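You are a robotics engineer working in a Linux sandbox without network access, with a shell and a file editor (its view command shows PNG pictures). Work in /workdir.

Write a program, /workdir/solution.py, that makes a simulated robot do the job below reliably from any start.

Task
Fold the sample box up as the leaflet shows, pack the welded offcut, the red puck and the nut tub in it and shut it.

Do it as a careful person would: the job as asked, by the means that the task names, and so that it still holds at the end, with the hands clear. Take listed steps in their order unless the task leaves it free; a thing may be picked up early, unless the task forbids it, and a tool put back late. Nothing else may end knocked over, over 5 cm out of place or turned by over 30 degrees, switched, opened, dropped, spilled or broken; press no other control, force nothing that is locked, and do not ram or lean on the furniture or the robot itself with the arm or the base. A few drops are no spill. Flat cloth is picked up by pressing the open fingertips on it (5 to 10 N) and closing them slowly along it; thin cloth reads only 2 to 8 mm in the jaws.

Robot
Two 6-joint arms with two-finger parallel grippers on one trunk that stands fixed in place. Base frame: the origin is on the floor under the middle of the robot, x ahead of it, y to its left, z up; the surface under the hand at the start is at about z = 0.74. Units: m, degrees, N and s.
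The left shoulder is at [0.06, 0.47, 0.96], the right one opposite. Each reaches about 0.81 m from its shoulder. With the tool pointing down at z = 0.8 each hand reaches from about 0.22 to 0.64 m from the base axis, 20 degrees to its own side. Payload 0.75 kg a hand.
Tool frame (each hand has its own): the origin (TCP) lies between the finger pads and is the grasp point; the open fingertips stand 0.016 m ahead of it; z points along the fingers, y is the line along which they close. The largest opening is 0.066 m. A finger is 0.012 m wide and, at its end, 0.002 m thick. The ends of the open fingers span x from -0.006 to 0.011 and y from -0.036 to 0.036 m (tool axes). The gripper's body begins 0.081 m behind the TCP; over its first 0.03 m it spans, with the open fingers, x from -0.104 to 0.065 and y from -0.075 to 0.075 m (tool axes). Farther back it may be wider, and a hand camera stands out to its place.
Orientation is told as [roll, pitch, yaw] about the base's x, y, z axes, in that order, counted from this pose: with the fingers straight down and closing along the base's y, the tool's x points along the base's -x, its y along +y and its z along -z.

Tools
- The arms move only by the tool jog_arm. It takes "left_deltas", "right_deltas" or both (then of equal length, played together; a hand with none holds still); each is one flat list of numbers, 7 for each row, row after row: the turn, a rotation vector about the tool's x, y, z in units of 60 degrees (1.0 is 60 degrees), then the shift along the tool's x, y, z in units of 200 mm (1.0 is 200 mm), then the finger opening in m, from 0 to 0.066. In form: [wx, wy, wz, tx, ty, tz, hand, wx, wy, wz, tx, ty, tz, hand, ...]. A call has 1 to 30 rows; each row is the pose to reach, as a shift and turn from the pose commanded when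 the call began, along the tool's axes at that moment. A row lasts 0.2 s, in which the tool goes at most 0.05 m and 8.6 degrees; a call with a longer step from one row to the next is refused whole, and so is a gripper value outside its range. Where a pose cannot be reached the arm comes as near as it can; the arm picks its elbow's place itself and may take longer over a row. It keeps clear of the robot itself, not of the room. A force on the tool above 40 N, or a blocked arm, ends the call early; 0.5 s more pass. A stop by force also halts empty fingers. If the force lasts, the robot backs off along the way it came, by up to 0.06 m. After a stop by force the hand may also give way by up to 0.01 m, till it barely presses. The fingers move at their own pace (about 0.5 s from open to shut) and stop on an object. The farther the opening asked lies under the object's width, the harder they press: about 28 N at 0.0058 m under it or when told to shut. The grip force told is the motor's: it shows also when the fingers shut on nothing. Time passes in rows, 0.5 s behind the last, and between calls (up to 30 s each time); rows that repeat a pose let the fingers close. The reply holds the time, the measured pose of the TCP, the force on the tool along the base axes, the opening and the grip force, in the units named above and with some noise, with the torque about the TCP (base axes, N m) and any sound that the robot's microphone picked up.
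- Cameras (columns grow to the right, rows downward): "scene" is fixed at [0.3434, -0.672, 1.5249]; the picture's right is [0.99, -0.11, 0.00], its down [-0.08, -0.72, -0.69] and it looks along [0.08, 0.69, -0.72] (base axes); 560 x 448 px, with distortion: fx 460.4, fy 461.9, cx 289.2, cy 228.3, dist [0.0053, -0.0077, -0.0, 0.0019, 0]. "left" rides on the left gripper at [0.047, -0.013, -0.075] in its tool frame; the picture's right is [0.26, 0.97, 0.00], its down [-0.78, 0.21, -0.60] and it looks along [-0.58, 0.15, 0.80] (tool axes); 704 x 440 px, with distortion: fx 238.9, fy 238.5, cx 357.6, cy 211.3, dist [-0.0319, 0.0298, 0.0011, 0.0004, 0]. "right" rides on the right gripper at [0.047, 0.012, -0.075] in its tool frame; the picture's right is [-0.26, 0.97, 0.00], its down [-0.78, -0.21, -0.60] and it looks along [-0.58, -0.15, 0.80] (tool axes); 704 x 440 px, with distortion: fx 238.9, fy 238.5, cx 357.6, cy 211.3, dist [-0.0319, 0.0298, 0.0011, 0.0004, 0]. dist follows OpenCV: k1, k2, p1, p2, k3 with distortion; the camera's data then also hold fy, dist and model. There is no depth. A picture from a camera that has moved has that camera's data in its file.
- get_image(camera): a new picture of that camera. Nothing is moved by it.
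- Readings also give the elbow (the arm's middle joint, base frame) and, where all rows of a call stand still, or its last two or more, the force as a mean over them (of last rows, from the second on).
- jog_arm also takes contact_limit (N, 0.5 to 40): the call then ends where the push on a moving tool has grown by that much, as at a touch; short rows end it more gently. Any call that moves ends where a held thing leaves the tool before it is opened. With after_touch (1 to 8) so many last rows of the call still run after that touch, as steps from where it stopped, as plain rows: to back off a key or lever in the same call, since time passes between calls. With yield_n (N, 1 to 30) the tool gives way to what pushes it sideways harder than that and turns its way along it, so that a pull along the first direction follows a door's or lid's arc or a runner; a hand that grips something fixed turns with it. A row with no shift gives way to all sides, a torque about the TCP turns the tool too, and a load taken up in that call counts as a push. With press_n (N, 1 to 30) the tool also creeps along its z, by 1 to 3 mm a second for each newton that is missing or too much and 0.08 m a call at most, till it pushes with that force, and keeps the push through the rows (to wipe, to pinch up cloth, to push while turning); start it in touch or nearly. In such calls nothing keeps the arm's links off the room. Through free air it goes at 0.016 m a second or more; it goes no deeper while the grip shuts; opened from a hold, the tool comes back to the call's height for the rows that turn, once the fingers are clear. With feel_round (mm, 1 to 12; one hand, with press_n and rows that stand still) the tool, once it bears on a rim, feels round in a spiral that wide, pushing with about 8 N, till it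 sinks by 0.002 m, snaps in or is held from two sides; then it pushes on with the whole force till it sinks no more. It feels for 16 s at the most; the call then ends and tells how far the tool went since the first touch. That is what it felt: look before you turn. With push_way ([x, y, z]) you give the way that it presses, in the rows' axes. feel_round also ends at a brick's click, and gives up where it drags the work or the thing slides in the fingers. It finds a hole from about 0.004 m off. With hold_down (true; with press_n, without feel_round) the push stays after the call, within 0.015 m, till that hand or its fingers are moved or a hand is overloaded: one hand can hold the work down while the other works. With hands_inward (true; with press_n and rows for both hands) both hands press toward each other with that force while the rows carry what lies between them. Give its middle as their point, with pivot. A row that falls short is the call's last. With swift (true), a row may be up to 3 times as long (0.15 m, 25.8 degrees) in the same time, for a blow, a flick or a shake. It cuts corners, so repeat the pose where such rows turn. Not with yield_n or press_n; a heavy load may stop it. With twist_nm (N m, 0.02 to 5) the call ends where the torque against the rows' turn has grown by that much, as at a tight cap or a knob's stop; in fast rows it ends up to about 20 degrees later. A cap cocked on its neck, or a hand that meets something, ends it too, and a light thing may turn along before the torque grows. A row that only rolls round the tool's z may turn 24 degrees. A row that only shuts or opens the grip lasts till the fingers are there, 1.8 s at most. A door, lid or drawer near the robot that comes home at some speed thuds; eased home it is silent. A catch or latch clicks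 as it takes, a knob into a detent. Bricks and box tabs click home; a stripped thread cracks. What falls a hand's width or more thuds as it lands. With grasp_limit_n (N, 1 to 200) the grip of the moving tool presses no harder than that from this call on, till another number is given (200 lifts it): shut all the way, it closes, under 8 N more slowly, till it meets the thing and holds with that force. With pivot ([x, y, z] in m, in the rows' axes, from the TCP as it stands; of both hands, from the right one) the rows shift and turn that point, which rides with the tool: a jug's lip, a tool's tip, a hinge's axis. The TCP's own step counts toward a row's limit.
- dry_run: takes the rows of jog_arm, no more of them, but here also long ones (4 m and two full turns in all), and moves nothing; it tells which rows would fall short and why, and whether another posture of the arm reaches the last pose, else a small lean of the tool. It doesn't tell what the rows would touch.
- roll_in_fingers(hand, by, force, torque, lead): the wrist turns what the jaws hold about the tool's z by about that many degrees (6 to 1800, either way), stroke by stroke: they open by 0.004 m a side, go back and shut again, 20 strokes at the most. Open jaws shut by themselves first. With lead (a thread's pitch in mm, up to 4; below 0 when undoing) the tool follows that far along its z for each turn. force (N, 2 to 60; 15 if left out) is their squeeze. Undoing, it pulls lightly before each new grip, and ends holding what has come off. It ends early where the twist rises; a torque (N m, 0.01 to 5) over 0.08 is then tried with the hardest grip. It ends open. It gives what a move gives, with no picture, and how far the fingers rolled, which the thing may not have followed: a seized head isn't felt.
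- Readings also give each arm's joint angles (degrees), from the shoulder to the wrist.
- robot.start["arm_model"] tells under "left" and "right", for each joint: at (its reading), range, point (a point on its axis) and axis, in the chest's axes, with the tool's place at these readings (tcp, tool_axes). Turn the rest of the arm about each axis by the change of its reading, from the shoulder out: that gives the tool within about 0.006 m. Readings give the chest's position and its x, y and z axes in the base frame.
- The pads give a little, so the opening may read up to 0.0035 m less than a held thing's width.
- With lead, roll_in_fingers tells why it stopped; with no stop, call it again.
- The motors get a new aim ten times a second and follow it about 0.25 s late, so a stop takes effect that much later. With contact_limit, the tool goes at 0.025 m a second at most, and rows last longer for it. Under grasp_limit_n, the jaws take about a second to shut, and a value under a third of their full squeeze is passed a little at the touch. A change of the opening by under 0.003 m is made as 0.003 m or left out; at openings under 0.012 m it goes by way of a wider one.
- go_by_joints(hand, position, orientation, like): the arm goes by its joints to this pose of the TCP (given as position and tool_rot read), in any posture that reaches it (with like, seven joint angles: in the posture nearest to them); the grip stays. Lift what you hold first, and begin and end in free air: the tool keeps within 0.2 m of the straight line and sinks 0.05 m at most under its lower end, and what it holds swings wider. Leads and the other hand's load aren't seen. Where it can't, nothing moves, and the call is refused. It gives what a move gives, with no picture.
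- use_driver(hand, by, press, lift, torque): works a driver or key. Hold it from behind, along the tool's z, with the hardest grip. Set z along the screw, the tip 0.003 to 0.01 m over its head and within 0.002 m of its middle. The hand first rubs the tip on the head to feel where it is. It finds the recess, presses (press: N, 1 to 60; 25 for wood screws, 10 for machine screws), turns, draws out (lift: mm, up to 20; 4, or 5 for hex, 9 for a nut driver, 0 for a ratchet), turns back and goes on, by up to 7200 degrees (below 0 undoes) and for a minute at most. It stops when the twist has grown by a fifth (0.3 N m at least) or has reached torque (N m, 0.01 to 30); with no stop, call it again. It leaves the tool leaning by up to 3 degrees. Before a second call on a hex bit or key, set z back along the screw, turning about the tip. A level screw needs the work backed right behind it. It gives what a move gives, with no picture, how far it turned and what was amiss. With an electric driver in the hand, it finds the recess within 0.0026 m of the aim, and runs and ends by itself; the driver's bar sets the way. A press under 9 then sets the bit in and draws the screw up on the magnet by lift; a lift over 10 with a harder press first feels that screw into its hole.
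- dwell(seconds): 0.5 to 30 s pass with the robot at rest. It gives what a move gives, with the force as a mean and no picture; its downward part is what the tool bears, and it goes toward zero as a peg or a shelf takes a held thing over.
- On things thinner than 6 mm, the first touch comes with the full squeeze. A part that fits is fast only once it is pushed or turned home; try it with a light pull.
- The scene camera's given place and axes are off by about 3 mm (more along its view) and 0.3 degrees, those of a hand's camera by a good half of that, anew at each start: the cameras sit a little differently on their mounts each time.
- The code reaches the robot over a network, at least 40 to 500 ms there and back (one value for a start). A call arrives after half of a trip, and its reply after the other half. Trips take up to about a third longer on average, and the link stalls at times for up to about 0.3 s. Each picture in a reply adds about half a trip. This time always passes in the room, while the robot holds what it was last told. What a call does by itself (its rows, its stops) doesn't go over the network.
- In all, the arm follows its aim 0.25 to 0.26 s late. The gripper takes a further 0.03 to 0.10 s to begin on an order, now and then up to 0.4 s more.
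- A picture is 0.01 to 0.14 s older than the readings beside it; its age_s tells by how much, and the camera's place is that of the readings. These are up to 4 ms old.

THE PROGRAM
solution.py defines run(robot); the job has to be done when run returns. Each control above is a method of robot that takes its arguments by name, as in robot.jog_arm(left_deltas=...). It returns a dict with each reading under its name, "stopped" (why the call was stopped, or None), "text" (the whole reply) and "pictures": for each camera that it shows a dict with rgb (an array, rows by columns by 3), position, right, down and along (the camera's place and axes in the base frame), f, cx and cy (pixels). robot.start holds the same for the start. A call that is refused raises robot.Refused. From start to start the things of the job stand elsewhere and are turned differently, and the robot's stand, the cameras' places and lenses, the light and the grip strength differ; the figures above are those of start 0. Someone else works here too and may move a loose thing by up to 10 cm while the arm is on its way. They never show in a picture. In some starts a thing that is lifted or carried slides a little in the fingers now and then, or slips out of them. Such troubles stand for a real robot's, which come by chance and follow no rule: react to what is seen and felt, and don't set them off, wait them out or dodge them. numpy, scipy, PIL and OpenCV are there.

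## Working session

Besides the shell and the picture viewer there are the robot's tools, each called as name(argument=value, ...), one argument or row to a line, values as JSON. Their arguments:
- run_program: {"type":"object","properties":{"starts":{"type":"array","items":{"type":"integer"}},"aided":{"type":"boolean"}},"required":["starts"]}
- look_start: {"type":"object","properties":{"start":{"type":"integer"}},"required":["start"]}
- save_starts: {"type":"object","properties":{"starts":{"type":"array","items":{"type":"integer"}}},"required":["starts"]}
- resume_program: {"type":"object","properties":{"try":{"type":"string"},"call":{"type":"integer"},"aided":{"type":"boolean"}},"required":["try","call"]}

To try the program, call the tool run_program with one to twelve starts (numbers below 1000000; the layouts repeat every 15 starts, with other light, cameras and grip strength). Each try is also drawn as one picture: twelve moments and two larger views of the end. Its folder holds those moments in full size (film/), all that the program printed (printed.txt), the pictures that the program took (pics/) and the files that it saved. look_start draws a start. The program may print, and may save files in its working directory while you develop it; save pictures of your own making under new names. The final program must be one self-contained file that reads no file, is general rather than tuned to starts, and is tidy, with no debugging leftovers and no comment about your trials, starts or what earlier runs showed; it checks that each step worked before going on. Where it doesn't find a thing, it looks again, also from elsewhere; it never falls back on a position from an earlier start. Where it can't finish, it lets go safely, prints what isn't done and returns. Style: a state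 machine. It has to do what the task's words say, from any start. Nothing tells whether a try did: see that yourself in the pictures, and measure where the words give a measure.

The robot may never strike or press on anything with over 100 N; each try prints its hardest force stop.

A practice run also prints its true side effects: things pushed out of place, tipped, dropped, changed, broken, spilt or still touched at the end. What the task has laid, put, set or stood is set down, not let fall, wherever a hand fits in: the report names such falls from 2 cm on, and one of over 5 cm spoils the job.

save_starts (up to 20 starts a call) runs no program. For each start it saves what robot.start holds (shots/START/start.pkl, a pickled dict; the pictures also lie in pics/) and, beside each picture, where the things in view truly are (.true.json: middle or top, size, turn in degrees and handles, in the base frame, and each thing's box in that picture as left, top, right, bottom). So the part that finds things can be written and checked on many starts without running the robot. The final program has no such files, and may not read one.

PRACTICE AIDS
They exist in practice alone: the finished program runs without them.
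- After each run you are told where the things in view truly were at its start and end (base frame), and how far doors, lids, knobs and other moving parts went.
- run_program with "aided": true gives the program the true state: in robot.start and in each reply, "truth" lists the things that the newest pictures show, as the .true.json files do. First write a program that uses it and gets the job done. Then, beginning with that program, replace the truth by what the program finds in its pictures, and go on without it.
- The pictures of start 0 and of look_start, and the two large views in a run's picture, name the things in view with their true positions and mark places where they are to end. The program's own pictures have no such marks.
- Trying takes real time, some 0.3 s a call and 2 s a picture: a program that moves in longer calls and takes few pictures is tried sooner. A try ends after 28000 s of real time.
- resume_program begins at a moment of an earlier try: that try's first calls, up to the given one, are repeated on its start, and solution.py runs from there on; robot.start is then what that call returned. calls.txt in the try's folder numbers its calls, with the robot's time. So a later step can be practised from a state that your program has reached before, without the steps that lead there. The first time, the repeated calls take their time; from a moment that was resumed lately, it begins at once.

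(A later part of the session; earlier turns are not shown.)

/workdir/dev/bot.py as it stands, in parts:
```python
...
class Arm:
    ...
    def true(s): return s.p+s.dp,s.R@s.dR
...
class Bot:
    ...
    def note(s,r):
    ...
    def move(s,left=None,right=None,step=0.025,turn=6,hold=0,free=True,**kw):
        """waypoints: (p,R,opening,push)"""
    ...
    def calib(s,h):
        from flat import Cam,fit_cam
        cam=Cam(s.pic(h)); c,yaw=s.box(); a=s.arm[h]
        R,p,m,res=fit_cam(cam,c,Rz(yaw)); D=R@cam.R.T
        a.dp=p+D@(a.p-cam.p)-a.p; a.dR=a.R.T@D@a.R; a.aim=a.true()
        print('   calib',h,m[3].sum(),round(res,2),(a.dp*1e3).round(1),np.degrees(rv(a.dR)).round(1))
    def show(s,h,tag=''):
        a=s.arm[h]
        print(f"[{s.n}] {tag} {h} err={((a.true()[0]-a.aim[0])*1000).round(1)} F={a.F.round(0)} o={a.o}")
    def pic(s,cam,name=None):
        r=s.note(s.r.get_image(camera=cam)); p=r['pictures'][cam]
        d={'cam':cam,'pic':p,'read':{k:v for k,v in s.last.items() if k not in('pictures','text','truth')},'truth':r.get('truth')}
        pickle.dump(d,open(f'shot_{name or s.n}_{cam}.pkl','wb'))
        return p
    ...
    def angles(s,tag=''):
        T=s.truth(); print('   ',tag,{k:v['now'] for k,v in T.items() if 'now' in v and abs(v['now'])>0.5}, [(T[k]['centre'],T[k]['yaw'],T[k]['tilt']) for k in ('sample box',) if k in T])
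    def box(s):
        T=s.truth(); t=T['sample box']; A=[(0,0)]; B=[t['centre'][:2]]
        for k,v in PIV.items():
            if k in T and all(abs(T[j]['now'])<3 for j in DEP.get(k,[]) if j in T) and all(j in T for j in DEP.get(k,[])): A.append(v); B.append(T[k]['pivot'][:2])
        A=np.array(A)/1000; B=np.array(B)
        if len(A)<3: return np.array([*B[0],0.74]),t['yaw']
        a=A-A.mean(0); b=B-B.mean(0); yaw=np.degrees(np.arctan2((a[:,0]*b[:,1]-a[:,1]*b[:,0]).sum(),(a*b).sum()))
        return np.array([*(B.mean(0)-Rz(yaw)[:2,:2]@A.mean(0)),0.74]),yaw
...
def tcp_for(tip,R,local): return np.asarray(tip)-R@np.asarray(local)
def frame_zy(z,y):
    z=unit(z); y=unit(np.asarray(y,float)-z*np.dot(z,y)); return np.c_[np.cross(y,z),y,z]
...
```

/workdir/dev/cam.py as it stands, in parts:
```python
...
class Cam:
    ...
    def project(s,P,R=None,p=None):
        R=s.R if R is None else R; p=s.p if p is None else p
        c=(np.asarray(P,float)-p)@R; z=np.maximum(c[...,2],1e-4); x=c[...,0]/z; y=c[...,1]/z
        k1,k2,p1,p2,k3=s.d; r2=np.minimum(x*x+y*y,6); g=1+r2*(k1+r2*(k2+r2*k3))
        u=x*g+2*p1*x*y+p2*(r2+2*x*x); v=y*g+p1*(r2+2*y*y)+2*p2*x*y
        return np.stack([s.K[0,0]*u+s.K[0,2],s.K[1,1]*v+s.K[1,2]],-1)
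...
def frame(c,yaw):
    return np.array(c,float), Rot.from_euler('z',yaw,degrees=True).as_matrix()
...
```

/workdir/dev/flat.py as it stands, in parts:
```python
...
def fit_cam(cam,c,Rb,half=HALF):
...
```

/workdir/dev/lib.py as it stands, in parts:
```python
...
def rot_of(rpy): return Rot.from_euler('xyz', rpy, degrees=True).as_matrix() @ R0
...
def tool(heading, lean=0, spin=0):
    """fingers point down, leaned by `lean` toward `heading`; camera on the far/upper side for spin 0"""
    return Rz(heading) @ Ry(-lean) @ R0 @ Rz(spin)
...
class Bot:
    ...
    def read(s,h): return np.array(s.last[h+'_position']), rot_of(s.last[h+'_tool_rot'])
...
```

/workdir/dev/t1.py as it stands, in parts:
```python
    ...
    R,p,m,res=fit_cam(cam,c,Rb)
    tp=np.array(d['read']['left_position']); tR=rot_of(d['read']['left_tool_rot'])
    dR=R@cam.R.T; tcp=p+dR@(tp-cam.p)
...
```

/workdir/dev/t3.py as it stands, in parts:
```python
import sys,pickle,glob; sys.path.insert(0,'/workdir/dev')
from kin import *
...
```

```bash
cd /workdir; cat > solution.py <<'EOF'
import sys; sys.path.insert(0,'/workdir/dev')
from bot import *
def run(robot):
    b=Bot(robot); c,yaw=b.box(); Rb=Rz(yaw+180)
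    W=lambda x,y,z: c+Rb@np.array([x,y,z])/1000
    Rh=tool(-80,30); tipc=[0.0025,0,0.016]
    R=frame_zy(Rb@[0.3,0.7,-1],-Rb[:,0]); print(R[:,0])
    tip=[0.0025,-0.002,0.016]
    b.move(left=(tcp_for(W(10,40,80),Rh,tipc),Rh,0.05),right=(np.array([0.36,-0.12,0.88]),R)); b.calib('left')
    b.move(left=[(tcp_for(W(20,40,15),Rh,tipc),Rh,0)]); 
    b.move(left=[(tcp_for(W(20,40,3),Rh,tipc),Rh),(None,None,None,[0,0,-8])],step=0.006); b.show('left'); b.angles()
    P=lambda x,z,F=(0,0,0): (tcp_for(W(x,-20,z),R,tip),R,None,Rb@F)
    b.move(right=P(-135,50)); b.calib('right'); c,yaw=b.box(); Rb=Rz(yaw+180)
    b.move(right=(*P(-130,10)[:2],0)); b.show('right')
    def rep(tag):
        a=b.arm['right']; p,Rr=a.true(); t=Rb.T@(p+Rr@tip-c)*1000
        print(b.n,tag,'tip',t.round(1),'F',(Rb.T@a.F).round(0),end=''); b.angles()
    b.move(right=P(-130,1),step=0.005); rep('down')
    b.move(right=P(-121,1),step=0.005,free=False); rep('edge')
    b.move(right=P(-121,1,(3,0,0)),step=0.005,free=False); rep('push')
    def arc(a,r=37,F=3):
        a=np.radians(a); return P(-84-r*np.cos(a),1.5+r*np.sin(a),(F*np.cos(a),0,-F*np.sin(a)))
    for a in (10,20,30,45,60):
        b.move(right=arc(a),step=0.004,free=False); rep(a)
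    b.pic('right'); b.pic('scene')
    b.move(right=[arc(60,F=0),arc(60,r=55,F=0)],step=0.005); rep('off')
    b.note(robot.dwell(seconds=5)); rep('wait')
    b.pic('right')
EOF
```

```text
(no output)
```

run_program(
  starts=[0],
  aided=true,
)

```text
start 0: the program ran to its end; ended at 27 s after 20 calls; force stops 0; side effects: labbox is still touched; picture: runs/008_start0/film.png
truly, at the start (base frame, m): sample box middle [0.497, 0.087, 0.741], turned 167.0 degrees; welded offcut middle [0.389, -0.325, 0.751], turned -49.0 degrees; sample box inside top [0.497, 0.086, 0.743], turned 167.0 degrees; red puck middle [0.405, -0.226, 0.75], turned 108.0 degrees; nut tub middle [0.389, 0.312, 0.753], turned -104.0 degrees; sample box right lid wing middle [0.374, -0.041, 0.741], turned to 0.0 degrees (shut 90.0, open 0.0); sample box lid flap middle [0.45, -0.126, 0.741], turned to 0.0 degrees (shut 90.0, open 0.0); sample box right side middle [0.397, 0.11, 0.741], turned to 0.0 degrees (shut 90.0, open 0.0); sample box right back ear middle [0.381, 0.035, 0.741], turned to 0.0 degrees (shut 90.0, open 0.0); sample box lid middle [0.465, -0.059, 0.741], turned to -0.0 degrees (shut 90.0, open 0.0); sample box right front ear middle [0.415, 0.186, 0.741], turned to -0.0 degrees (shut 90.0, open 0.0); sample box back wall middle [0.481, 0.012, 0.741], turned to -0.0 degrees (shut 90.0, open 0.0); sample box left lid wing middle [0.555, -0.082, 0.741], turned to 0.0 degrees (shut 90.0, open 0.0); sample box front wall middle [0.514, 0.163, 0.741], turned to -0.0 degrees (shut 90.0, open 0.0); sample box wall top middle [0.519, 0.185, 0.741], turned to -0.0 degrees (shut 90.0, open 0.0); sample box inner wall middle [0.524, 0.206, 0.741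], turned to 0.0 degrees (shut 90.0, open 0.0)
truly, at the end (base frame, m): sample box middle [0.498, 0.087, 0.741], turned 168.0 degrees; welded offcut middle [0.389, -0.325, 0.751], turned -49.0 degrees; sample box inside top [0.498, 0.086, 0.743], turned 168.0 degrees; red puck middle [0.405, -0.226, 0.75], turned 108.0 degrees; nut tub middle [0.389, 0.312, 0.753], turned -104.0 degrees; sample box front wall middle [0.515, 0.163, 0.742], turned to 0.0 degrees (shut 90.0, open 0.0); sample box wall top middle [0.519, 0.185, 0.742], turned to 0.0 degrees (shut 90.0, open 0.0); sample box right side middle [0.398, 0.109, 0.742], turned to 0.0 degrees (shut 90.0, open 0.0); sample box inner wall middle [0.524, 0.206, 0.742], turned to -0.0 degrees (shut 90.0, open 0.0); sample box right back ear middle [0.382, 0.034, 0.742], turned to -0.0 degrees (shut 90.0, open 0.0); sample box left front ear middle [0.615, 0.143, 0.742], turned to 0.0 degrees (shut 90.0, open 0.0); sample box left side middle [0.598, 0.066, 0.742], turned to 0.0 degrees (shut 90.0, open 0.0); sample box back wall middle [0.482, 0.011, 0.742], turned to 0.0 degrees (shut 90.0, open 0.0); sample box right front ear middle [0.415, 0.186, 0.742], turned to 0.0 degrees (shut 90.0, open 0.0); sample box right lid wing middle [0.375, -0.042, 0.742], turned to -0.0 degrees (shut 90.0, open 0.0); sample box left back ear middle [0.582, -0.009, 0.742], turned to 0.0 degrees (shut 90.0, open 0.0)
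truly, parts that move: sample box right lid wing turns from 90 (shut) to 0 (open) degrees: 0 at the start, 0 to 0 on the way, -0 at the end; sample box lid flap turns from 90 (shut) to 0 (open) degrees: 0 at the start, 0 to 0 on the way, -0 at the end; sample box right side turns from 90 (shut) to 0 (open) degrees: 0 at the start, 0 to 0 on the way, 0 at the end; sample box right back ear turns from 90 (shut) to 0 (open) degrees: 0 at the start, 0 to 0 on the way, -0 at the end; sample box lid turns from 90 (shut) to 0 (open) degrees: -0 at the start, -0 to -0 on the way, -0 at the end; sample box right front ear turns from 90 (shut) to 0 (open) degrees: -0 at the start, -0 to -0 on the way, 0 at the end; sample box back wall turns from 90 (shut) to 0 (open) degrees: -0 at the start, -0 to -0 on the way, 0 at the end; sample box left lid wing turns from 90 (shut) to 0 (open) degrees: 0 at the start, 0 to 0 on the way, 0 at the end
[-0.1775 -0.7998 -0.5735]
   calib left 134 0.12 [-0.8 -0.9  2.3] [ 0.2 -0.5 -3.2]
[4]  left err=[ 1.2 -0.7  4.3] F=[ 9. -4. 14.] o=0.0
     {} [([0.497, 0.087, 0.741], 167.0, 0)]
   calib right 102 0.12 [-4.5 10.1 -0.7] [ 0.7 -0.2 -4. ]
[7]  right err=[-0.4 -0.5 -1.6] F=[-1.  1.  5.] o=0.0
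8 down tip [-129.4  -18.6    4.5] F [ -3. -13.   5.]     {} [([0.497, 0.087, 0.741], 167.0, 0)]
9 edge tip [-127.6  -15.3    4.5] F [ -6. -18.   9.]     {} [([0.497, 0.087, 0.741], 167.0, 0)]
10 push tip [-117.4  -17.9    4.7] F [-5. -7.  4.]     {} [([0.498, 0.087, 0.741], 168.0, 0)]
11 10 tip [-94.1 -26.6  11. ] F [  6.  16. -11.]     {} [([0.498, 0.087, 0.741], 168.0, 0)]
12 20 tip [-95.7 -27.4  14.9] F [  4.  12. -10.]     {} [([0.498, 0.087, 0.741], 168.0, 0)]
13 30 tip [-96.2 -27.9  18.4] F [ 1.  2. -8.]     {} [([0.498, 0.087, 0.741], 168.0, 0)]
14 45 tip [-94.9 -25.3  26.9] F [ 1.  4. -9.]     {} [([0.498, 0.087, 0.741], 168.0, 0)]
15 60 tip [-92.3 -25.2  31.4] F [ 1.  2. -8.]     {} [([0.498, 0.087, 0.741], 168.0, 0)]
18 off tip [-110.8  -20.2   50.5] F [ 5. 16. -8.]     {} [([0.498, 0.087, 0.741], 168.0, 0)]
19 wait tip [-111.4  -21.5   51.3] F [ 5. 13. -7.]     {} [([0.498, 0.087, 0.741], 168.0, 0)]
```

```bash
cd /workdir; python3 - <<'EOF'
import sys,pickle; sys.path.insert(0,'dev')
from cam import *; from lib import *
d=pickle.load(open('runs/003_start0/shot_1_left.pkl','rb')); cam=Cam(d['pic'])
tR=rot_of(d['read']['left_tool_rot']); cam.R=tR.T@cam.R; cam.p=np.array([0.047,-0.013,-0.075])
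ims=[]
for y in (-0.033,0.033):
    X,Z=np.meshgrid(np.arange(-.05,.05,.0002),np.arange(-.08,.03,.0002))
    uv=cam.project(np.stack([X,0*X+y,Z],-1)).astype(np.float32)
    im=cv2.remap(cam.rgb,uv[...,0],uv[...,1],cv2.INTER_CUBIC)[...,::-1]; im=(255*(im/255.)**0.5).astype(np.uint8).copy()
    for x in range(-50,50,10): cv2.line(im,((x+50)*5,0),((x+50)*5,550),(0,255,255),1); cv2.putText(im,str(x),((x+50)*5,12),0,.4,(0,0,255))
    for z in range(-80,30,10): cv2.line(im,(0,(z+80)*5),(500,(z+80)*5),(0,255,255),1); cv2.putText(im,str(z),(0,(z+80)*5),0,.4,(0,0,255))
    ims.append(im)
s=cv2.imread('shots/1/pics/000_scene.png')[40:180,200:360]; s=cv2.resize((255*(s/255.)**0.6).astype(np.uint8),None,fx=550/140,fy=550/140,interpolation=cv2.INTER_CUBIC)
cv2.imwrite('v/m.png',np.hstack(ims+[s[:550]]))
EOF
```

```text
(no output)
```

View /workdir/v/m.png

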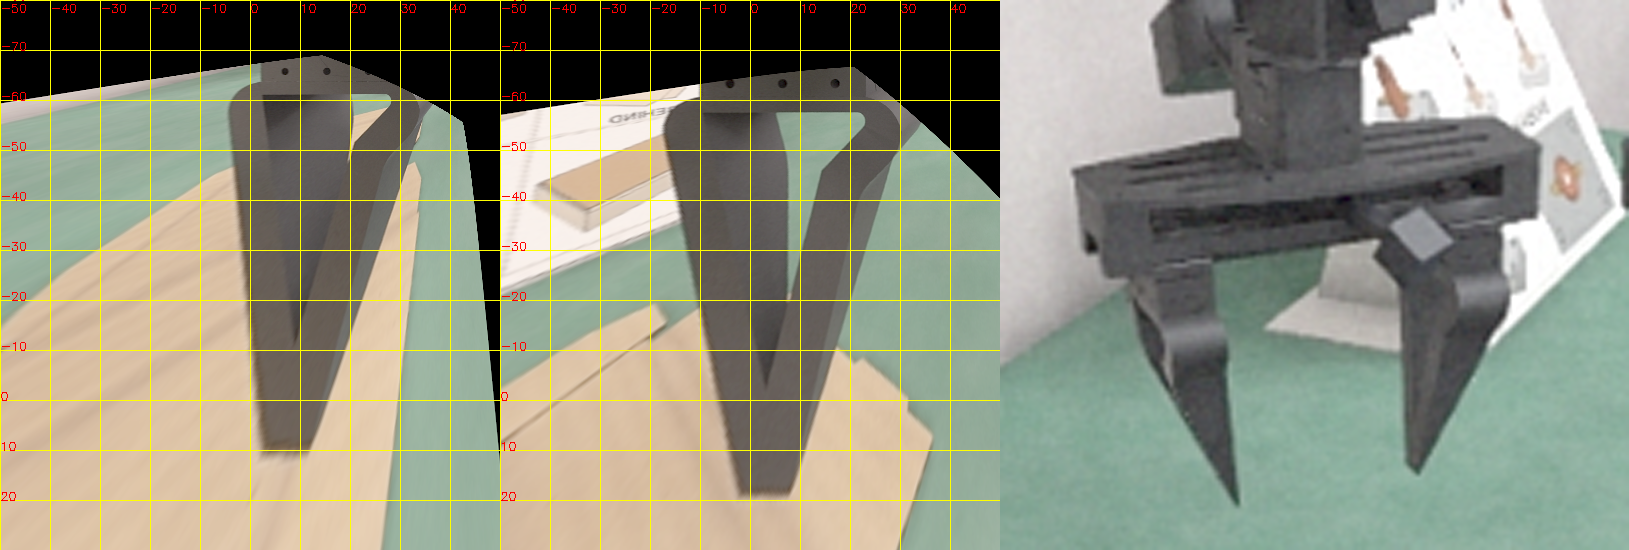

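```bash
cd /workdir; ls runs/008_start0; python3 - <<'EOF'
import sys,pickle,glob; sys.path.insert(0,'dev')
from flat import *; from lib import *
ims=[]
for f,c,yaw in (('runs/008_start0/shot_6_right.pkl',[0.497,0.087,0],167.3),('runs/007_start13/shot_6_right.pkl',[0.418,-0.005,0],-11.4)):
    d=pickle.load(open(f,'rb')); cam=Cam(d['pic']); c,Rb=frame(c,yaw)
    R,p,m,res=fit_cam(cam,c,Rb); im=cam.rgb[...,::-1].copy()
    for uv in cam.project(m[0]): cv2.circle(im,tuple(uv.astype(int)),1,(0,0,255),-1)
    for uv,ok in zip(cam.project(m[0],R,p),m[3]): cv2.circle(im,tuple(uv.astype(int)),1,(0,255,0) if ok else (255,0,0),-1)
    tp=np.array(d['read']['right_position']); tR=rot_of(d['read']['right_tool_rot'])
    print((p-cam.p)*1e3,tR.T@(cam.p-tp)*1e3,d['read']['right_joint angles'])
    ims.append(im)
cv2.imwrite('v/m.png',np.hstack(ims))
EOF
```

```text
calls.txt
film
film.png
pics
printed.txt
shot_16_right.pkl
shot_17_scene.pkl
shot_20_right.pkl
shot_2_left.pkl
shot_6_right.pkl
solution.py
[-2.6337  8.4981 -1.0859] [ 48.087   12.7641 -74.8028] [64.3, 47.5, 0.0, 74.1, -16.7, 22.3, 4.5]
[ 4.2193 -5.7581  1.3231] [ 47.7032  12.8408 -75.0718] [70.1, 33.2, 0.0, 98.3, -28.6, 24.8, 18.4]
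```

View /workdir/v/m.png

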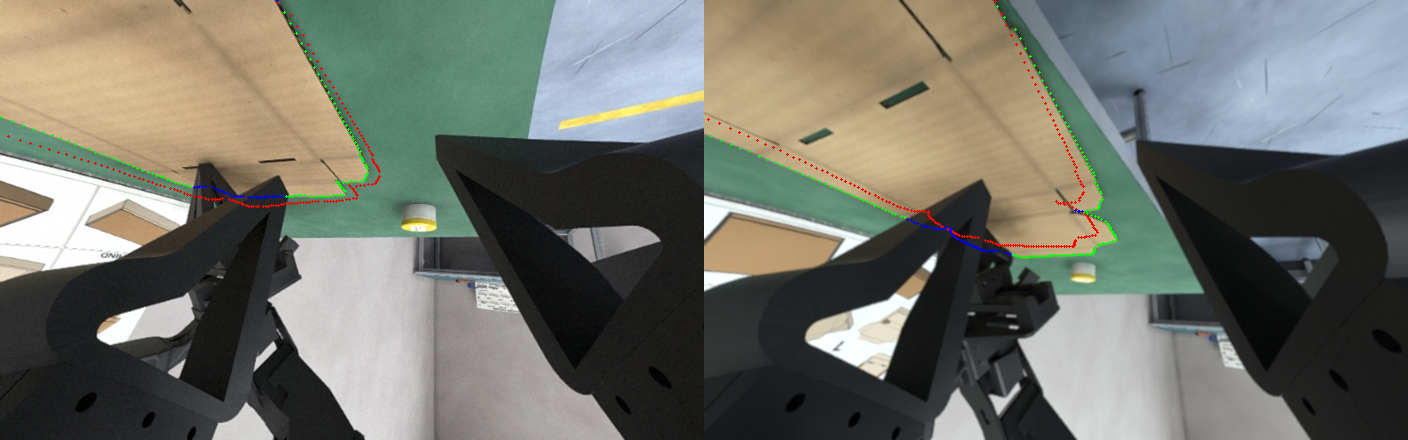

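```bash
cd /workdir; cat > solution.py <<'EOF'
import sys; sys.path.insert(0,'/workdir/dev')
from bot import *
def run(robot):
    b=Bot(robot); c,yaw=b.box(); Rb=Rz(yaw+180)
    W=lambda x,y,z: c+Rb@np.array([x,y,z])/1000
    Rh=tool(65,40); tipc=[0.0035,0,0.0155]; H='right'; A='left'
    R=frame_zy(Rb@[0.5,0,-1],Rb[:,0]); print(R[:,0])
    tip=[0.0035,-0.035,0.0155]
    b.move(right=(tcp_for(W(10,-30,80),Rh,tipc),Rh,0.05),left=(np.array([0.33,0.18,0.9]),R)); b.calib(H)
    b.move(right=[(tcp_for(W(20,-40,15),Rh,tipc),Rh,0)]); 
    b.move(right=[(tcp_for(W(20,-40,5),Rh,tipc),Rh),(None,None,None,[0,0,-8])],step=0.006); b.show(H); b.angles()
    P=lambda x,z,F=(0,0,0): (tcp_for(W(x,20,z),R,tip),R,None,Rb@F)
    b.move(left=P(-135,40)); b.calib(A); c,yaw=b.box(); Rb=Rz(yaw+180)
    b.move(left=P(-130,10)); b.show(A)
    def rep(tag):
        a=b.arm[A]; p,Rr=a.true(); t=Rb.T@(p+Rr@tip-c)*1000
        print(b.n,tag,'tip',t.round(1),'F',(Rb.T@a.F).round(0),end=''); b.angles()
    b.move(left=P(-128,0),step=0.005); rep('down')
    b.move(left=P(-122,0),step=0.005,free=False); rep('edge')
    b.move(left=P(-122,0,(3,0,0)),step=0.005,free=False); rep('push'); b.pic(A)
    def arc(a,r=38,F=3):
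        a=np.radians(a); return P(-84-r*np.cos(a),r*np.sin(a),(F*np.cos(a),0,-F*np.sin(a)))
    for a in (10,20,30,45,60):
        b.move(left=arc(a),step=0.004,free=False); rep(a)
    b.pic(A); b.pic('scene')
    b.move(left=[arc(60,F=0),arc(60,r=55,F=0)],step=0.005); rep('off')
    b.note(robot.dwell(seconds=5)); rep('wait')
    b.pic(A)
EOF
```

```text
(no output)
```

run_program(
  starts=[0],
  aided=true,
)

```text
start 0: the program ran to its end; ended at 27 s after 21 calls; force stops 0; side effects: labbox is still touched; picture: runs/009_start0/film.png
truly, at the start (base frame, m): sample box middle [0.497, 0.087, 0.741], turned 167.0 degrees; welded offcut middle [0.389, -0.325, 0.751], turned -49.0 degrees; sample box inside top [0.497, 0.086, 0.743], turned 167.0 degrees; red puck middle [0.405, -0.226, 0.75], turned 108.0 degrees; nut tub middle [0.389, 0.312, 0.753], turned -104.0 degrees; sample box right lid wing middle [0.374, -0.041, 0.741], turned to 0.0 degrees (shut 90.0, open 0.0); sample box lid flap middle [0.45, -0.126, 0.741], turned to 0.0 degrees (shut 90.0, open 0.0); sample box right side middle [0.397, 0.11, 0.741], turned to 0.0 degrees (shut 90.0, open 0.0); sample box right back ear middle [0.381, 0.035, 0.741], turned to 0.0 degrees (shut 90.0, open 0.0); sample box lid middle [0.465, -0.059, 0.741], turned to -0.0 degrees (shut 90.0, open 0.0); sample box right front ear middle [0.415, 0.186, 0.741], turned to -0.0 degrees (shut 90.0, open 0.0); sample box back wall middle [0.481, 0.012, 0.741], turned to -0.0 degrees (shut 90.0, open 0.0); sample box left lid wing middle [0.555, -0.082, 0.741], turned to 0.0 degrees (shut 90.0, open 0.0); sample box front wall middle [0.514, 0.163, 0.741], turned to -0.0 degrees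 (shut 90.0, open 0.0); sample box wall top middle [0.519, 0.185, 0.741], turned to -0.0 degrees (shut 90.0, open 0.0); sample box inner wall middle [0.524, 0.206, 0.741], turned to 0.0 degrees (shut 90.0, open 0.0)
truly, at the end (base frame, m): sample box middle [0.498, 0.087, 0.741], turned 167.0 degrees; welded offcut middle [0.389, -0.325, 0.751], turned -49.0 degrees; sample box inside top [0.497, 0.085, 0.743], turned 167.0 degrees; red puck middle [0.405, -0.226, 0.75], turned 108.0 degrees; nut tub middle [0.389, 0.312, 0.753], turned -104.0 degrees; sample box back wall middle [0.48, 0.011, 0.741], turned to 0.0 degrees (shut 90.0, open 0.0); sample box right side middle [0.397, 0.11, 0.742], turned to 1.3 degrees (shut 90.0, open 0.0); sample box right front ear middle [0.415, 0.186, 0.742], turned to -0.0 degrees (shut 90.0, open 0.0); sample box left back ear middle [0.58, -0.01, 0.741], turned to 0.0 degrees (shut 90.0, open 0.0); sample box left side middle [0.598, 0.065, 0.741], turned to 0.0 degrees (shut 90.0, open 0.0); sample box lid middle [0.465, -0.06, 0.741], turned to -0.0 degrees (shut 90.0, open 0.0); sample box right back ear middle [0.381, 0.034, 0.742], turned to 0.0 degrees (shut 90.0, open 0.0); sample box front wall middle [0.515, 0.163, 0.742], turned to -0.0 degrees (shut 90.0, open 0.0); sample box left lid wing middle [0.555, -0.082, 0.741], turned to 0.0 degrees (shut 90.0, open 0.0); sample box wall top middle [0.519, 0.184, 0.742], turned to -0.0 degrees (shut 90.0, open 0.0); sample box inner wall middle [0.524, 0.205, 0.742], turned to -0.0 degrees (shut 90.0, open 0.0)
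truly, parts that move: sample box right lid wing turns from 90 (shut) to 0 (open) degrees: 0 at the start, 0 to 0 on the way, 0 at the end; sample box lid flap turns from 90 (shut) to 0 (open) degrees: 0 at the start, 0 to 0 on the way, 0 at the end; sample box right side turns from 90 (shut) to 0 (open) degrees: 0 at the start, 0 to 2.9 on the way, 1.3 at the end; sample box right back ear turns from 90 (shut) to 0 (open) degrees: 0 at the start, 0 to 0 on the way, 0 at the end; sample box lid turns from 90 (shut) to 0 (open) degrees: -0 at the start, -0 to -0 on the way, -0 at the end; sample box right front ear turns from 90 (shut) to 0 (open) degrees: -0 at the start, -0 to -0 on the way, -0 at the end; sample box back wall turns from 90 (shut) to 0 (open) degrees: -0 at the start, -0 to -0 on the way, 0 at the end; sample box left lid wing turns from 90 (shut) to 0 (open) degrees: 0 at the start, 0 to 0 on the way, 0 at the end
[0.2167 0.9762 0.    ]
   calib right 112 0.13 [-4.4  5.1 -2.3] [ 0.2  0.9 -3.7]
[4]  right err=[0.3 1.4 3.3] F=[-1.  0. 11.] o=0.0
     {} [([0.498, 0.088, 0.741], 167.0, 0)]
   calib left 147 0.12 [-0.7 -0.1 -1. ] [ 0.2  0.4 -3.6]
[7]  left err=[ 1.8 -1.4  1.4] F=[-4.  5.  4.] o=0.0659
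8 down tip [-128.6   19.7    0.4] F [-8.  5. 11.]     {} [([0.497, 0.087, 0.741], 167.0, 0)]
9 edge tip [-125.5   18.3    0.4] F [-14.   8.  13.]     {} [([0.497, 0.087, 0.741], 167.0, 0)]
10 push tip [-124.1   17.8    0.3] F [-10.   3.   6.]     {} [([0.497, 0.087, 0.741], 167.0, 0)]
12 10 tip [-124.    18.     2.3] F [ -1.  -4. -10.]     {'right side': 2.9} [([0.498, 0.087, 0.741], 167.0, 0)]
13 20 tip [-114.5   26.9   10.3] F [ 2.  1. -8.]     {'right side': 1.3} [([0.498, 0.087, 0.741], 167.0, 0)]
14 30 tip [-113.4   25.8   17. ] F [-0.  0. -8.]     {'right side': 1.3} [([0.498, 0.087, 0.741], 167.0, 0)]
15 45 tip [-109.4   25.3   23.6] F [-0. -0. -8.]     {'right side': 1.3} [([0.498, 0.087, 0.741], 167.0, 0)]
16 60 tip [-102.3   24.4   30.1] F [-5.  4. -2.]     {'right side': 1.3} [([0.498, 0.087, 0.741], 167.0, 0)]
19 off tip [-114.5   23.    44.9] F [11. -8. -8.]     {'right side': 1.3} [([0.498, 0.087, 0.741], 167.0, 0)]
20 wait tip [-114.8   23.    45.4] F [ 8. -6. -7.]     {'right side': 1.3} [([0.498, 0.087, 0.741], 167.0, 0)]
```

```bash
cd /workdir; python3 - <<'EOF'
s=open('solution.py').read()
s=s.replace("    R=frame_zy(Rb@[0.5,0,-1],Rb[:,0]); print(R[:,0])","    th,FF={0:(25,9),15:(2,9),30:(45,9)}[int(os.getcwd().split('start')[-1])]\n    R=frame_zy(Rb@[np.tan(np.radians(th)),0,-1],Rb[:,0])")
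s=s.replace("[0,0,-8]","[0,0,-14]").replace("(3,0,0)","(FF,0,0)").replace("F=3)","F=FF)").replace("(10,20,30,45,60)","(5,10,20,30,45,60)")
s=s.replace("    b.pic(A)\n","    b.pic(A); print(' '*3000)\n")
open('solution.py','w').write(s)
EOF
tail -5 solution.py
```

```text
        b.move(left=arc(a),step=0.004,free=False); rep(a)
    b.pic(A); b.pic('scene')
    b.move(left=[arc(60,F=0),arc(60,r=55,F=0)],step=0.005); rep('off')
    b.note(robot.dwell(seconds=5)); rep('wait')
    b.pic(A); print(' '*3000)
```

run_program(
  starts=[0,15,30],
  aided=true,
)

```text
start 0: the program ran to its end; ended at 28 s after 22 calls; force stops 0; side effects: labbox is still touched; picture: runs/010_start0/film.png
truly, at the start (base frame, m): sample box middle [0.497, 0.087, 0.741], turned 167.0 degrees; welded offcut middle [0.389, -0.325, 0.751], turned -49.0 degrees; sample box inside top [0.497, 0.086, 0.743], turned 167.0 degrees; red puck middle [0.405, -0.226, 0.75], turned 108.0 degrees; nut tub middle [0.389, 0.312, 0.753], turned -104.0 degrees; sample box right lid wing middle [0.374, -0.041, 0.741], turned to 0.0 degrees (shut 90.0, open 0.0); sample box lid flap middle [0.45, -0.126, 0.741], turned to 0.0 degrees (shut 90.0, open 0.0); sample box right side middle [0.397, 0.11, 0.741], turned to 0.0 degrees (shut 90.0, open 0.0); sample box right back ear middle [0.381, 0.035, 0.741], turned to 0.0 degrees (shut 90.0, open 0.0); sample box lid middle [0.465, -0.059, 0.741], turned to -0.0 degrees (shut 90.0, open 0.0); sample box right front ear middle [0.415, 0.186, 0.741], turned to -0.0 degrees (shut 90.0, open 0.0); sample box back wall middle [0.481, 0.012, 0.741], turned to -0.0 degrees (shut 90.0, open 0.0); sample box left lid wing middle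 [0.555, -0.082, 0.741], turned to 0.0 degrees (shut 90.0, open 0.0); sample box front wall middle [0.514, 0.163, 0.741], turned to -0.0 degrees (shut 90.0, open 0.0); sample box wall top middle [0.519, 0.185, 0.741], turned to -0.0 degrees (shut 90.0, open 0.0); sample box inner wall middle [0.524, 0.206, 0.741], turned to 0.0 degrees (shut 90.0, open 0.0)
truly, at the end (base frame, m): sample box middle [0.501, 0.085, 0.741], turned 165.0 degrees; welded offcut middle [0.389, -0.325, 0.751], turned -49.0 degrees; sample box inside top [0.501, 0.083, 0.743], turned 165.0 degrees; red puck middle [0.405, -0.226, 0.75], turned 108.0 degrees; nut tub middle [0.389, 0.312, 0.753], turned -104.0 degrees; sample box back wall middle [0.482, 0.009, 0.742], turned to 0.0 degrees (shut 90.0, open 0.0); sample box right side middle [0.402, 0.11, 0.742], turned to 0.6 degrees (shut 90.0, open 0.0); sample box right front ear middle [0.422, 0.186, 0.742], turned to 0.0 degrees (shut 90.0, open 0.0); sample box left back ear middle [0.581, -0.016, 0.742], turned to 0.0 degrees (shut 90.0, open 0.0); sample box left side middle [0.601, 0.059, 0.742], turned to 0.0 degrees (shut 90.0, open 0.0); sample box lid middle [0.464, -0.061, 0.742], turned to -0.0 degrees (shut 90.0, open 0.0); sample box right back ear middle [0.383, 0.036, 0.742], turned to 0.0 degrees (shut 90.0, open 0.0); sample box front wall middle [0.521, 0.16, 0.742], turned to 0.0 degrees (shut 90.0, open 0.0); sample box left lid wing middle [0.553, -0.086, 0.742], turned to 0.0 degrees (shut 90.0, open 0.0); sample box wall top middle [0.526, 0.181, 0.742], turned to 0.0 degrees (shut 90.0, open 0.0); sample box right lid wing middle [0.373, -0.04, 0.742], turned to 0.0 degrees (shut 90.0, open 0.0)
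truly, parts that move: sample box right lid wing turns from 90 (shut) to 0 (open) degrees: 0 at the start, 0 to 0 on the way, 0 at the end; sample box lid flap turns from 90 (shut) to 0 (open) degrees: 0 at the start, 0 to 0 on the way, 0 at the end; sample box right side turns from 90 (shut) to 0 (open) degrees: 0 at the start, 0 to 2.2 on the way, 0.6 at the end; sample box right back ear turns from 90 (shut) to 0 (open) degrees: 0 at the start, 0 to 0 on the way, 0 at the end; sample box lid turns from 90 (shut) to 0 (open) degrees: -0 at the start, -0 to -0 on the way, -0 at the end; sample box right front ear turns from 90 (shut) to 0 (open) degrees: -0 at the start, -0 to -0 on the way, 0 at the end; sample box back wall turns from 90 (shut) to 0 (open) degrees: -0 at the start, -0 to -0 on the way, 0 at the end; sample box left lid wing turns from 90 (shut) to 0 (open) degrees: 0 at the start, 0 to 0 on the way, 0 at the end

start 15: the program ran to its end; ended at 28 s after 22 calls; force stops 0; side effects: labbox is still touched; picture: runs/010_start15/film.png
truly, at the start (base frame, m): sample box middle [0.497, 0.088, 0.741], turned 167.0 degrees; welded offcut middle [0.389, -0.325, 0.751], turned -49.0 degrees; sample box inside top [0.497, 0.086, 0.743], turned 167.0 degrees; red puck middle [0.405, -0.226, 0.75], turned 108.0 degrees; nut tub middle [0.389, 0.312, 0.753], turned -104.0 degrees; sample box right side middle [0.397, 0.11, 0.741], turned to 0.0 degrees (shut 90.0, open 0.0); sample box right back ear middle [0.381, 0.035, 0.741], turned to 0.0 degrees (shut 90.0, open 0.0); sample box right front ear middle [0.415, 0.186, 0.741], turned to -0.0 degrees (shut 90.0, open 0.0); sample box right lid wing middle [0.374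, -0.041, 0.741], turned to 0.0 degrees (shut 90.0, open 0.0); sample box back wall middle [0.481, 0.012, 0.741], turned to -0.0 degrees (shut 90.0, open 0.0); sample box front wall middle [0.514, 0.164, 0.741], turned to -0.0 degrees (shut 90.0, open 0.0); sample box wall top middle [0.519, 0.185, 0.741], turned to -0.0 degrees (shut 90.0, open 0.0); sample box inner wall middle [0.524, 0.206, 0.741], turned to 0.0 degrees (shut 90.0, open 0.0); sample box lid middle [0.465, -0.059, 0.741], turned to -0.0 degrees (shut 90.0, open 0.0); sample box lid flap middle [0.45, -0.125, 0.741], turned to 0.0 degrees (shut 90.0, open 0.0); sample box left side middle [0.598, 0.065, 0.741], turned to 0.0 degrees (shut 90.0, open 0.0)
truly, at the end (base frame, m): sample box middle [0.503, 0.083, 0.741], turned 165.0 degrees; welded offcut middle [0.389, -0.325, 0.751], turned -49.0 degrees; sample box inside top [0.502, 0.081, 0.743], turned 165.0 degrees; red puck middle [0.405, -0.226, 0.75], turned 108.0 degrees; nut tub middle [0.389, 0.312, 0.753], turned -104.0 degrees; sample box back wall middle [0.483, 0.008, 0.742], turned to 0.0 degrees (shut 90.0, open 0.0); sample box right side middle [0.404, 0.109, 0.741], turned to 0.0 degrees (shut 90.0, open 0.0); sample box right front ear middle [0.424, 0.185, 0.742], turned to 0.0 degrees (shut 90.0, open 0.0); sample box left back ear middle [0.582, -0.018, 0.742], turned to 0.0 degrees (shut 90.0, open 0.0); sample box left side middle [0.602, 0.057, 0.742], turned to 0.0 degrees (shut 90.0, open 0.0); sample box lid middle [0.464, -0.062, 0.742], turned to -0.0 degrees (shut 90.0, open 0.0); sample box right back ear middle [0.384, 0.035, 0.742], turned to 0.0 degrees (shut 90.0, open 0.0); sample box front wall middle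 [0.523, 0.158, 0.742], turned to 0.0 degrees (shut 90.0, open 0.0); sample box wall top middle [0.528, 0.179, 0.742], turned to -0.0 degrees (shut 90.0, open 0.0); sample box left lid wing middle [0.554, -0.088, 0.742], turned to -0.0 degrees (shut 90.0, open 0.0); sample box inner wall middle [0.534, 0.2, 0.742], turned to -0.0 degrees (shut 90.0, open 0.0)
truly, parts that move: sample box right side turns from 90 (shut) to 0 (open) degrees: 0 at the start, 0 to 7.4 on the way, 0 at the end; sample box right back ear turns from 90 (shut) to 0 (open) degrees: 0 at the start, 0 to 0 on the way, 0 at the end; sample box right front ear turns from 90 (shut) to 0 (open) degrees: -0 at the start, -0 to -0 on the way, 0 at the end; sample box right lid wing turns from 90 (shut) to 0 (open) degrees: 0 at the start, 0 to 0 on the way, 0 at the end; sample box back wall turns from 90 (shut) to 0 (open) degrees: -0 at the start, -0 to -0 on the way, 0 at the end; sample box front wall turns from 90 (shut) to 0 (open) degrees: -0 at the start, -0 to -0 on the way, 0 at the end; sample box wall top turns from 90 (shut) to 0 (open) degrees: -0 at the start, -0 to -0 on the way, -0 at the end; sample box inner wall turns from 90 (shut) to 0 (open) degrees: 0 at the start, 0 to 0 on the way, -0 at the end

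start 30: the program ran to its end; ended at 31 s after 22 calls; force stops 0; side effects: labbox is still touched; picture: runs/010_start30/film.png
truly, at the start (base frame, m): sample box middle [0.497, 0.087, 0.741], turned 167.0 degrees; welded offcut middle [0.389, -0.325, 0.751], turned -49.0 degrees; sample box inside top [0.497, 0.086, 0.743], turned 167.0 degrees; red puck middle [0.405, -0.226, 0.75], turned 108.0 degrees; nut tub middle [0.389, 0.312, 0.753], turned -104.0 degrees; sample box right side middle [0.397, 0.11, 0.741], turned to 0.0 degrees (shut 90.0, open 0.0); sample box right front ear middle [0.415, 0.186, 0.741], turned to -0.0 degrees (shut 90.0, open 0.0); sample box right back ear middle [0.381, 0.035, 0.741], turned to 0.0 degrees (shut 90.0, open 0.0); sample box right lid wing middle [0.374, -0.041, 0.741], turned to 0.0 degrees (shut 90.0, open 0.0); sample box lid flap middle [0.45, -0.126, 0.741], turned to 0.0 degrees (shut 90.0, open 0.0); sample box lid middle [0.465, -0.059, 0.741], turned to -0.0 degrees (shut 90.0, open 0.0); sample box front wall middle [0.514, 0.163, 0.741], turned to -0.0 degrees (shut 90.0, open 0.0); sample box back wall middle [0.481, 0.012, 0.741], turned to -0.0 degrees (shut 90.0, open 0.0); sample box wall top middle [0.519, 0.185, 0.741], turned to -0.0 degrees (shut 90.0, open 0.0); sample box inner wall middle [0.524, 0.206, 0.741], turned to 0.0 degrees (shut 90.0, open 0.0); sample box left lid wing middle [0.555, -0.082, 0.741], turned to 0.0 degrees (shut 90.0, open 0.0)
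truly, at the end (base frame, m): sample box middle [0.501, 0.085, 0.741], turned 165.0 degrees; welded offcut middle [0.389, -0.325, 0.751], turned -49.0 degrees; sample box inside top [0.501, 0.084, 0.743], turned 165.0 degrees; red puck middle [0.405, -0.226, 0.75], turned 108.0 degrees; nut tub middle [0.389, 0.312, 0.753], turned -104.0 degrees; sample box back wall middle [0.482, 0.01, 0.742], turned to 0.0 degrees (shut 90.0, open 0.0); sample box right side middle [0.402, 0.111, 0.742], turned to 0.2 degrees (shut 90.0, open 0.0); sample box left back ear middle [0.581, -0.015, 0.742], turned to 0.0 degrees (shut 90.0, open 0.0); sample box right front ear middle [0.422, 0.187, 0.742], turned to 0.0 degrees (shut 90.0, open 0.0); sample box left side middle [0.601, 0.059, 0.742], turned to 0.0 degrees (shut 90.0, open 0.0); sample box lid middle [0.463, -0.06, 0.742], turned to -0.0 degrees (shut 90.0, open 0.0); sample box right back ear middle [0.383, 0.037, 0.742], turned to 0.0 degrees (shut 90.0, open 0.0); sample box front wall middle [0.521, 0.161, 0.742], turned to 0.1 degrees (shut 90.0, open 0.0); sample box left lid wing middle [0.553, -0.086, 0.742], turned to 0.0 degrees (shut 90.0, open 0.0); sample box wall top middle [0.526, 0.182, 0.742], turned to 0.0 degrees (shut 90.0, open 0.0); sample box right lid wing middle [0.373, -0.039, 0.742], turned to -0.0 degrees (shut 90.0, open 0.0)
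truly, parts that move: sample box right side turns from 90 (shut) to 0 (open) degrees: 0 at the start, 0 to 0.2 on the way, 0.2 at the end; sample box right front ear turns from 90 (shut) to 0 (open) degrees: -0 at the start, -0 to -0 on the way, 0 at the end; sample box right back ear turns from 90 (shut) to 0 (open) degrees: 0 at the start, 0 to 0 on the way, 0 at the end; sample box right lid wing turns from 90 (shut) to 0 (open) degrees: 0 at the start, 0 to 0 on the way, -0 at the end; sample box lid flap turns from 90 (shut) to 0 (open) degrees: 0 at the start, 0 to 0 on the way, 0 at the end; sample box lid turns from 90 (shut) to 0 (open) degrees: -0 at the start, -0 to -0 on the way, -0 at the end; sample box front wall turns from 90 (shut) to 0 (open) degrees: -0 at the start, -0 to 0.1 on the way, 0.1 at the end; sample box back wall turns from 90 (shut) to 0 (open) degrees: -0 at the start, -0 to -0 on the way, 0 at the end
```

```bash
cd /workdir; for d in runs/010*; do echo $d; grep -v '^ *$' $d/printed.txt | cut -c1-170; done
```

```text
runs/010_start0
   calib right 113 0.14 [-4.6  5.2 -2.5] [ 0.3  1.  -3.6]
[4]  right err=[ 0.6 -0.1  3. ] F=[ 6.  8. 14.] o=0.0
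     {} [([0.498, 0.088, 0.741], 167.0, 0)]
   calib left 146 0.14 [-1.2 -0.1 -0.8] [ 0.2  0.3 -3.6]
[7]  left err=[ 2.1 -2.3  3.3] F=[-3.  2.  4.] o=0.0659
8 down tip [-129.7   20.6    0.6] F [-13.   9.  12.]     {} [([0.497, 0.087, 0.741], 167.0, 0)]
9 edge tip [-126.5   18.8    0.5] F [-16.  10.  17.]     {} [([0.497, 0.087, 0.741], 167.0, 0)]
10 push tip [-119.5   19.3    1.1] F [-12.  -1.  -3.]     {'right side': 0.8} [([0.501, 0.085, 0.741], 166.0, 0)]
12 5 tip [-119.1   19.6    1.3] F [-5. -7. -8.]     {'right side': 1.1} [([0.501, 0.085, 0.741], 166.0, 0)]
13 10 tip [-118.8   20.6    2.2] F [ -6.  -4. -10.]     {'right side': 2.2} [([0.501, 0.085, 0.741], 166.0, 0)]
14 20 tip [-103.3   37.9   11.7] F [-0.  1. -8.]     {'right side': 0.6} [([0.501, 0.085, 0.741], 165.0, 0)]
15 30 tip [-103.8   37.8   15.6] F [ 0.  0. -9.]     {'right side': 0.6} [([0.501, 0.085, 0.741], 165.0, 0)]
16 45 tip [-101.7   35.    19.6] F [-1.  1. -8.]     {'right side': 0.6} [([0.501, 0.085, 0.741], 165.0, 0)]
17 60 tip [-100.2   33.3   23.1] F [-9.  6.  3.]     {'right side': 0.6} [([0.501, 0.085, 0.741], 165.0, 0)]
20 off tip [-112.8   23.2   42.9] F [10. -7. -8.]     {'right side': 0.6} [([0.501, 0.085, 0.741], 165.0, 0)]
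21 wait tip [-114.1   23.7   43.2] F [ 8. -6. -7.]     {'right side': 0.6} [([0.501, 0.085, 0.741], 165.0, 0)]
runs/010_start15
   calib right 112 0.14 [-5.   4.5 -2.8] [ 0.3  0.9 -3.7]
[4]  right err=[ 1.3 -1.4  2.4] F=[ 5.  6. 16.] o=0.0
     {} [([0.497, 0.087, 0.741], 167.0, 0)]
   calib left 125 0.11 [-2.5 -2.9 -0.1] [ 0.2 -0.7 -3.2]
[7]  left err=[-0.5  0.3  1.2] F=[-8.  6.  3.] o=0.0659
8 down tip [-128.3   20.6    1.1] F [-13.   8.   7.]     {} [([0.497, 0.087, 0.741], 167.0, 0)]
9 edge tip [-124.3   19.3    2.1] F [-17.  10.  12.]     {} [([0.497, 0.087, 0.741], 167.0, 0)]
10 push tip [-117.8   19.8    1.4] F [-13.   1.  -3.]     {} [([0.502, 0.083, 0.741], 166.0, 0)]
12 5 tip [-117.    20.     1.5] F [-11.   0.  -7.]     {} [([0.502, 0.083, 0.741], 165.0, 0)]
13 10 tip [-116.7   20.2    1.8] F [-5. -4. -9.]     {'right side': 0.8} [([0.503, 0.083, 0.741], 165.0, 0)]
14 20 tip [-116.    20.6    6.3] F [ -7.  -3. -10.]     {'right side': 7.4} [([0.503, 0.083, 0.741], 165.0, 0)]
15 30 tip [-97.2  36.1  18. ] F [ 2. -0. -6.]     {} [([0.503, 0.083, 0.741], 165.0, 0)]
16 45 tip [-96.4  33.2  22.4] F [-12.   7.   3.]     {} [([0.503, 0.083, 0.741], 165.0, 0)]
17 60 tip [-96.1  30.4  23.4] F [-12.   7.   3.]     {} [([0.503, 0.083, 0.741], 165.0, 0)]
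20 off tip [-112.2   21.2   46.4] F [10. -5. -6.]     {} [([0.503, 0.083, 0.741], 165.0, 0)]
21 wait tip [-113.9   21.5   48.2] F [ 4. -2. -6.]     {} [([0.503, 0.083, 0.741], 165.0, 0)]
runs/010_start30
   calib right 109 0.11 [-1.8  4.1 -2.7] [ 0.7  0.9 -3.9]
[4]  right err=[ 1.8 -0.5  2.6] F=[-1.  0. 17.] o=0.0
     {} [([0.498, 0.088, 0.741], 167.0, 0)]
   calib left 154 0.07 [0.5 4.8 1.4] [-0.6  0.8 -3.2]
[7]  left err=[ 0.1 -0.1 -1.2] F=[-5.  6.  5.] o=0.0659
8 down tip [-127.5   19.7    2.1] F [-9.  7. 10.]     {} [([0.497, 0.087, 0.741], 167.0, 0)]
9 edge tip [-125.9   19.     1.9] F [-19.  12.  19.]     {} [([0.497, 0.087, 0.741], 167.0, 0)]
10 push tip [-121.4   20.6    2.6] F [-17.   2.   2.]     {} [([0.499, 0.086, 0.741], 166.0, 0)]
12 5 tip [-119.7   24.5    2.2] F [-7. -5. -7.]     {} [([0.501, 0.085, 0.741], 166.0, 0)]
13 10 tip [-119.5   28.1    1.8] F [-4. -6. -9.]     {} [([0.501, 0.085, 0.741], 166.0, 0)]
14 20 tip [-107.    42.9   10.4] F [ 1. -1. -8.]     {} [([0.501, 0.085, 0.741], 165.0, 0)]
15 30 tip [-104.2   39.9   15.8] F [-1. -0. -8.]     {} [([0.501, 0.085, 0.741], 165.0, 0)]
16 45 tip [-103.8   36.5   20.5] F [-1. -1. -8.]     {} [([0.501, 0.085, 0.741], 165.0, 0)]
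17 60 tip [-100.5   32.    23.6] F [-0. -1. -7.]     {} [([0.501, 0.085, 0.741], 165.0, 0)]
20 off tip [-112.1   23.3   43.8] F [  9.  -7. -10.]     {} [([0.501, 0.085, 0.741], 165.0, 0)]
21 wait tip [-112.6   23.5   44.2] F [ 6. -5. -8.]     {} [([0.501, 0.085, 0.741], 165.0, 0)]
```

```bash
cd /workdir; cat > solution.py <<'EOF'
import sys; sys.path.insert(0,'/workdir/dev')
from bot import *
def run(robot):
    b=Bot(robot); c,yaw=b.box(); Rb=Rz(yaw+180)
    W=lambda x,y,z: c+Rb@np.array([x,y,z])/1000
    Rh=tool(65,40); tipc=[0.0035,0,0.0155]; H='right'; A='left'
    th,FF,fast={0:(0,13,0),15:(0,13,1)}[int(os.getcwd().split('start')[-1])]
    R=frame_zy(Rb@[np.tan(np.radians(th)),0,-1],Rb[:,0])
    tip=[0.0035,-0.033,0.0155]
    b.move(right=(tcp_for(W(10,-30,80),Rh,tipc),Rh,0.05),left=(np.array([0.33,0.18,0.9]),R)); b.calib(H)
    b.move(right=[(tcp_for(W(30,-30,15),Rh,tipc),Rh,0)]); 
    b.move(right=[(tcp_for(W(30,-30,5),Rh,tipc),Rh),(None,None,None,[0,0,-22])],step=0.006); b.show(H); b.angles()
    P=lambda x,z,F=(0,0,0): (tcp_for(W(x,0,z),R,tip),R,None,Rb@F)
    b.move(left=P(-135,40)); b.calib(A); c,yaw=b.box(); Rb=Rz(yaw+180)
    b.move(left=P(-126,10)); b.show(A)
    def rep(tag):
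        a=b.arm[A]; p,Rr=a.true(); t=Rb.T@(p+Rr@tip-c)*1000
        print(b.n,tag,'tip',t.round(1),'F',(Rb.T@a.F).round(0),end=''); b.angles()
    b.move(left=P(-125,0),step=0.005); rep('down')
    b.move(left=P(-122,0,(FF,0,-2)),step=0.005,free=False); rep('push'); b.pic(A)
    def arc(a,r=38,F=FF):
        a=np.radians(a); return P(-84-r*np.cos(a),r*np.sin(a),(F*np.cos(a),0,-F*np.sin(a)))
    if fast:
        b.move(left=[arc(a) for a in (15,30,45)],step=0.02,free=False); rep(45)
    else:
      for a in range(5,60,4):
        b.move(left=arc(a),step=0.004,free=False); rep(a)
    b.pic(A); b.pic('scene')
    b.move(left=[arc(60,F=0),arc(60,r=55,F=0)],step=0.005); rep('off')
    b.note(robot.dwell(seconds=5)); rep('wait')
    b.pic(A); print(' '*3000)
EOF
```

```text
(no output)
```

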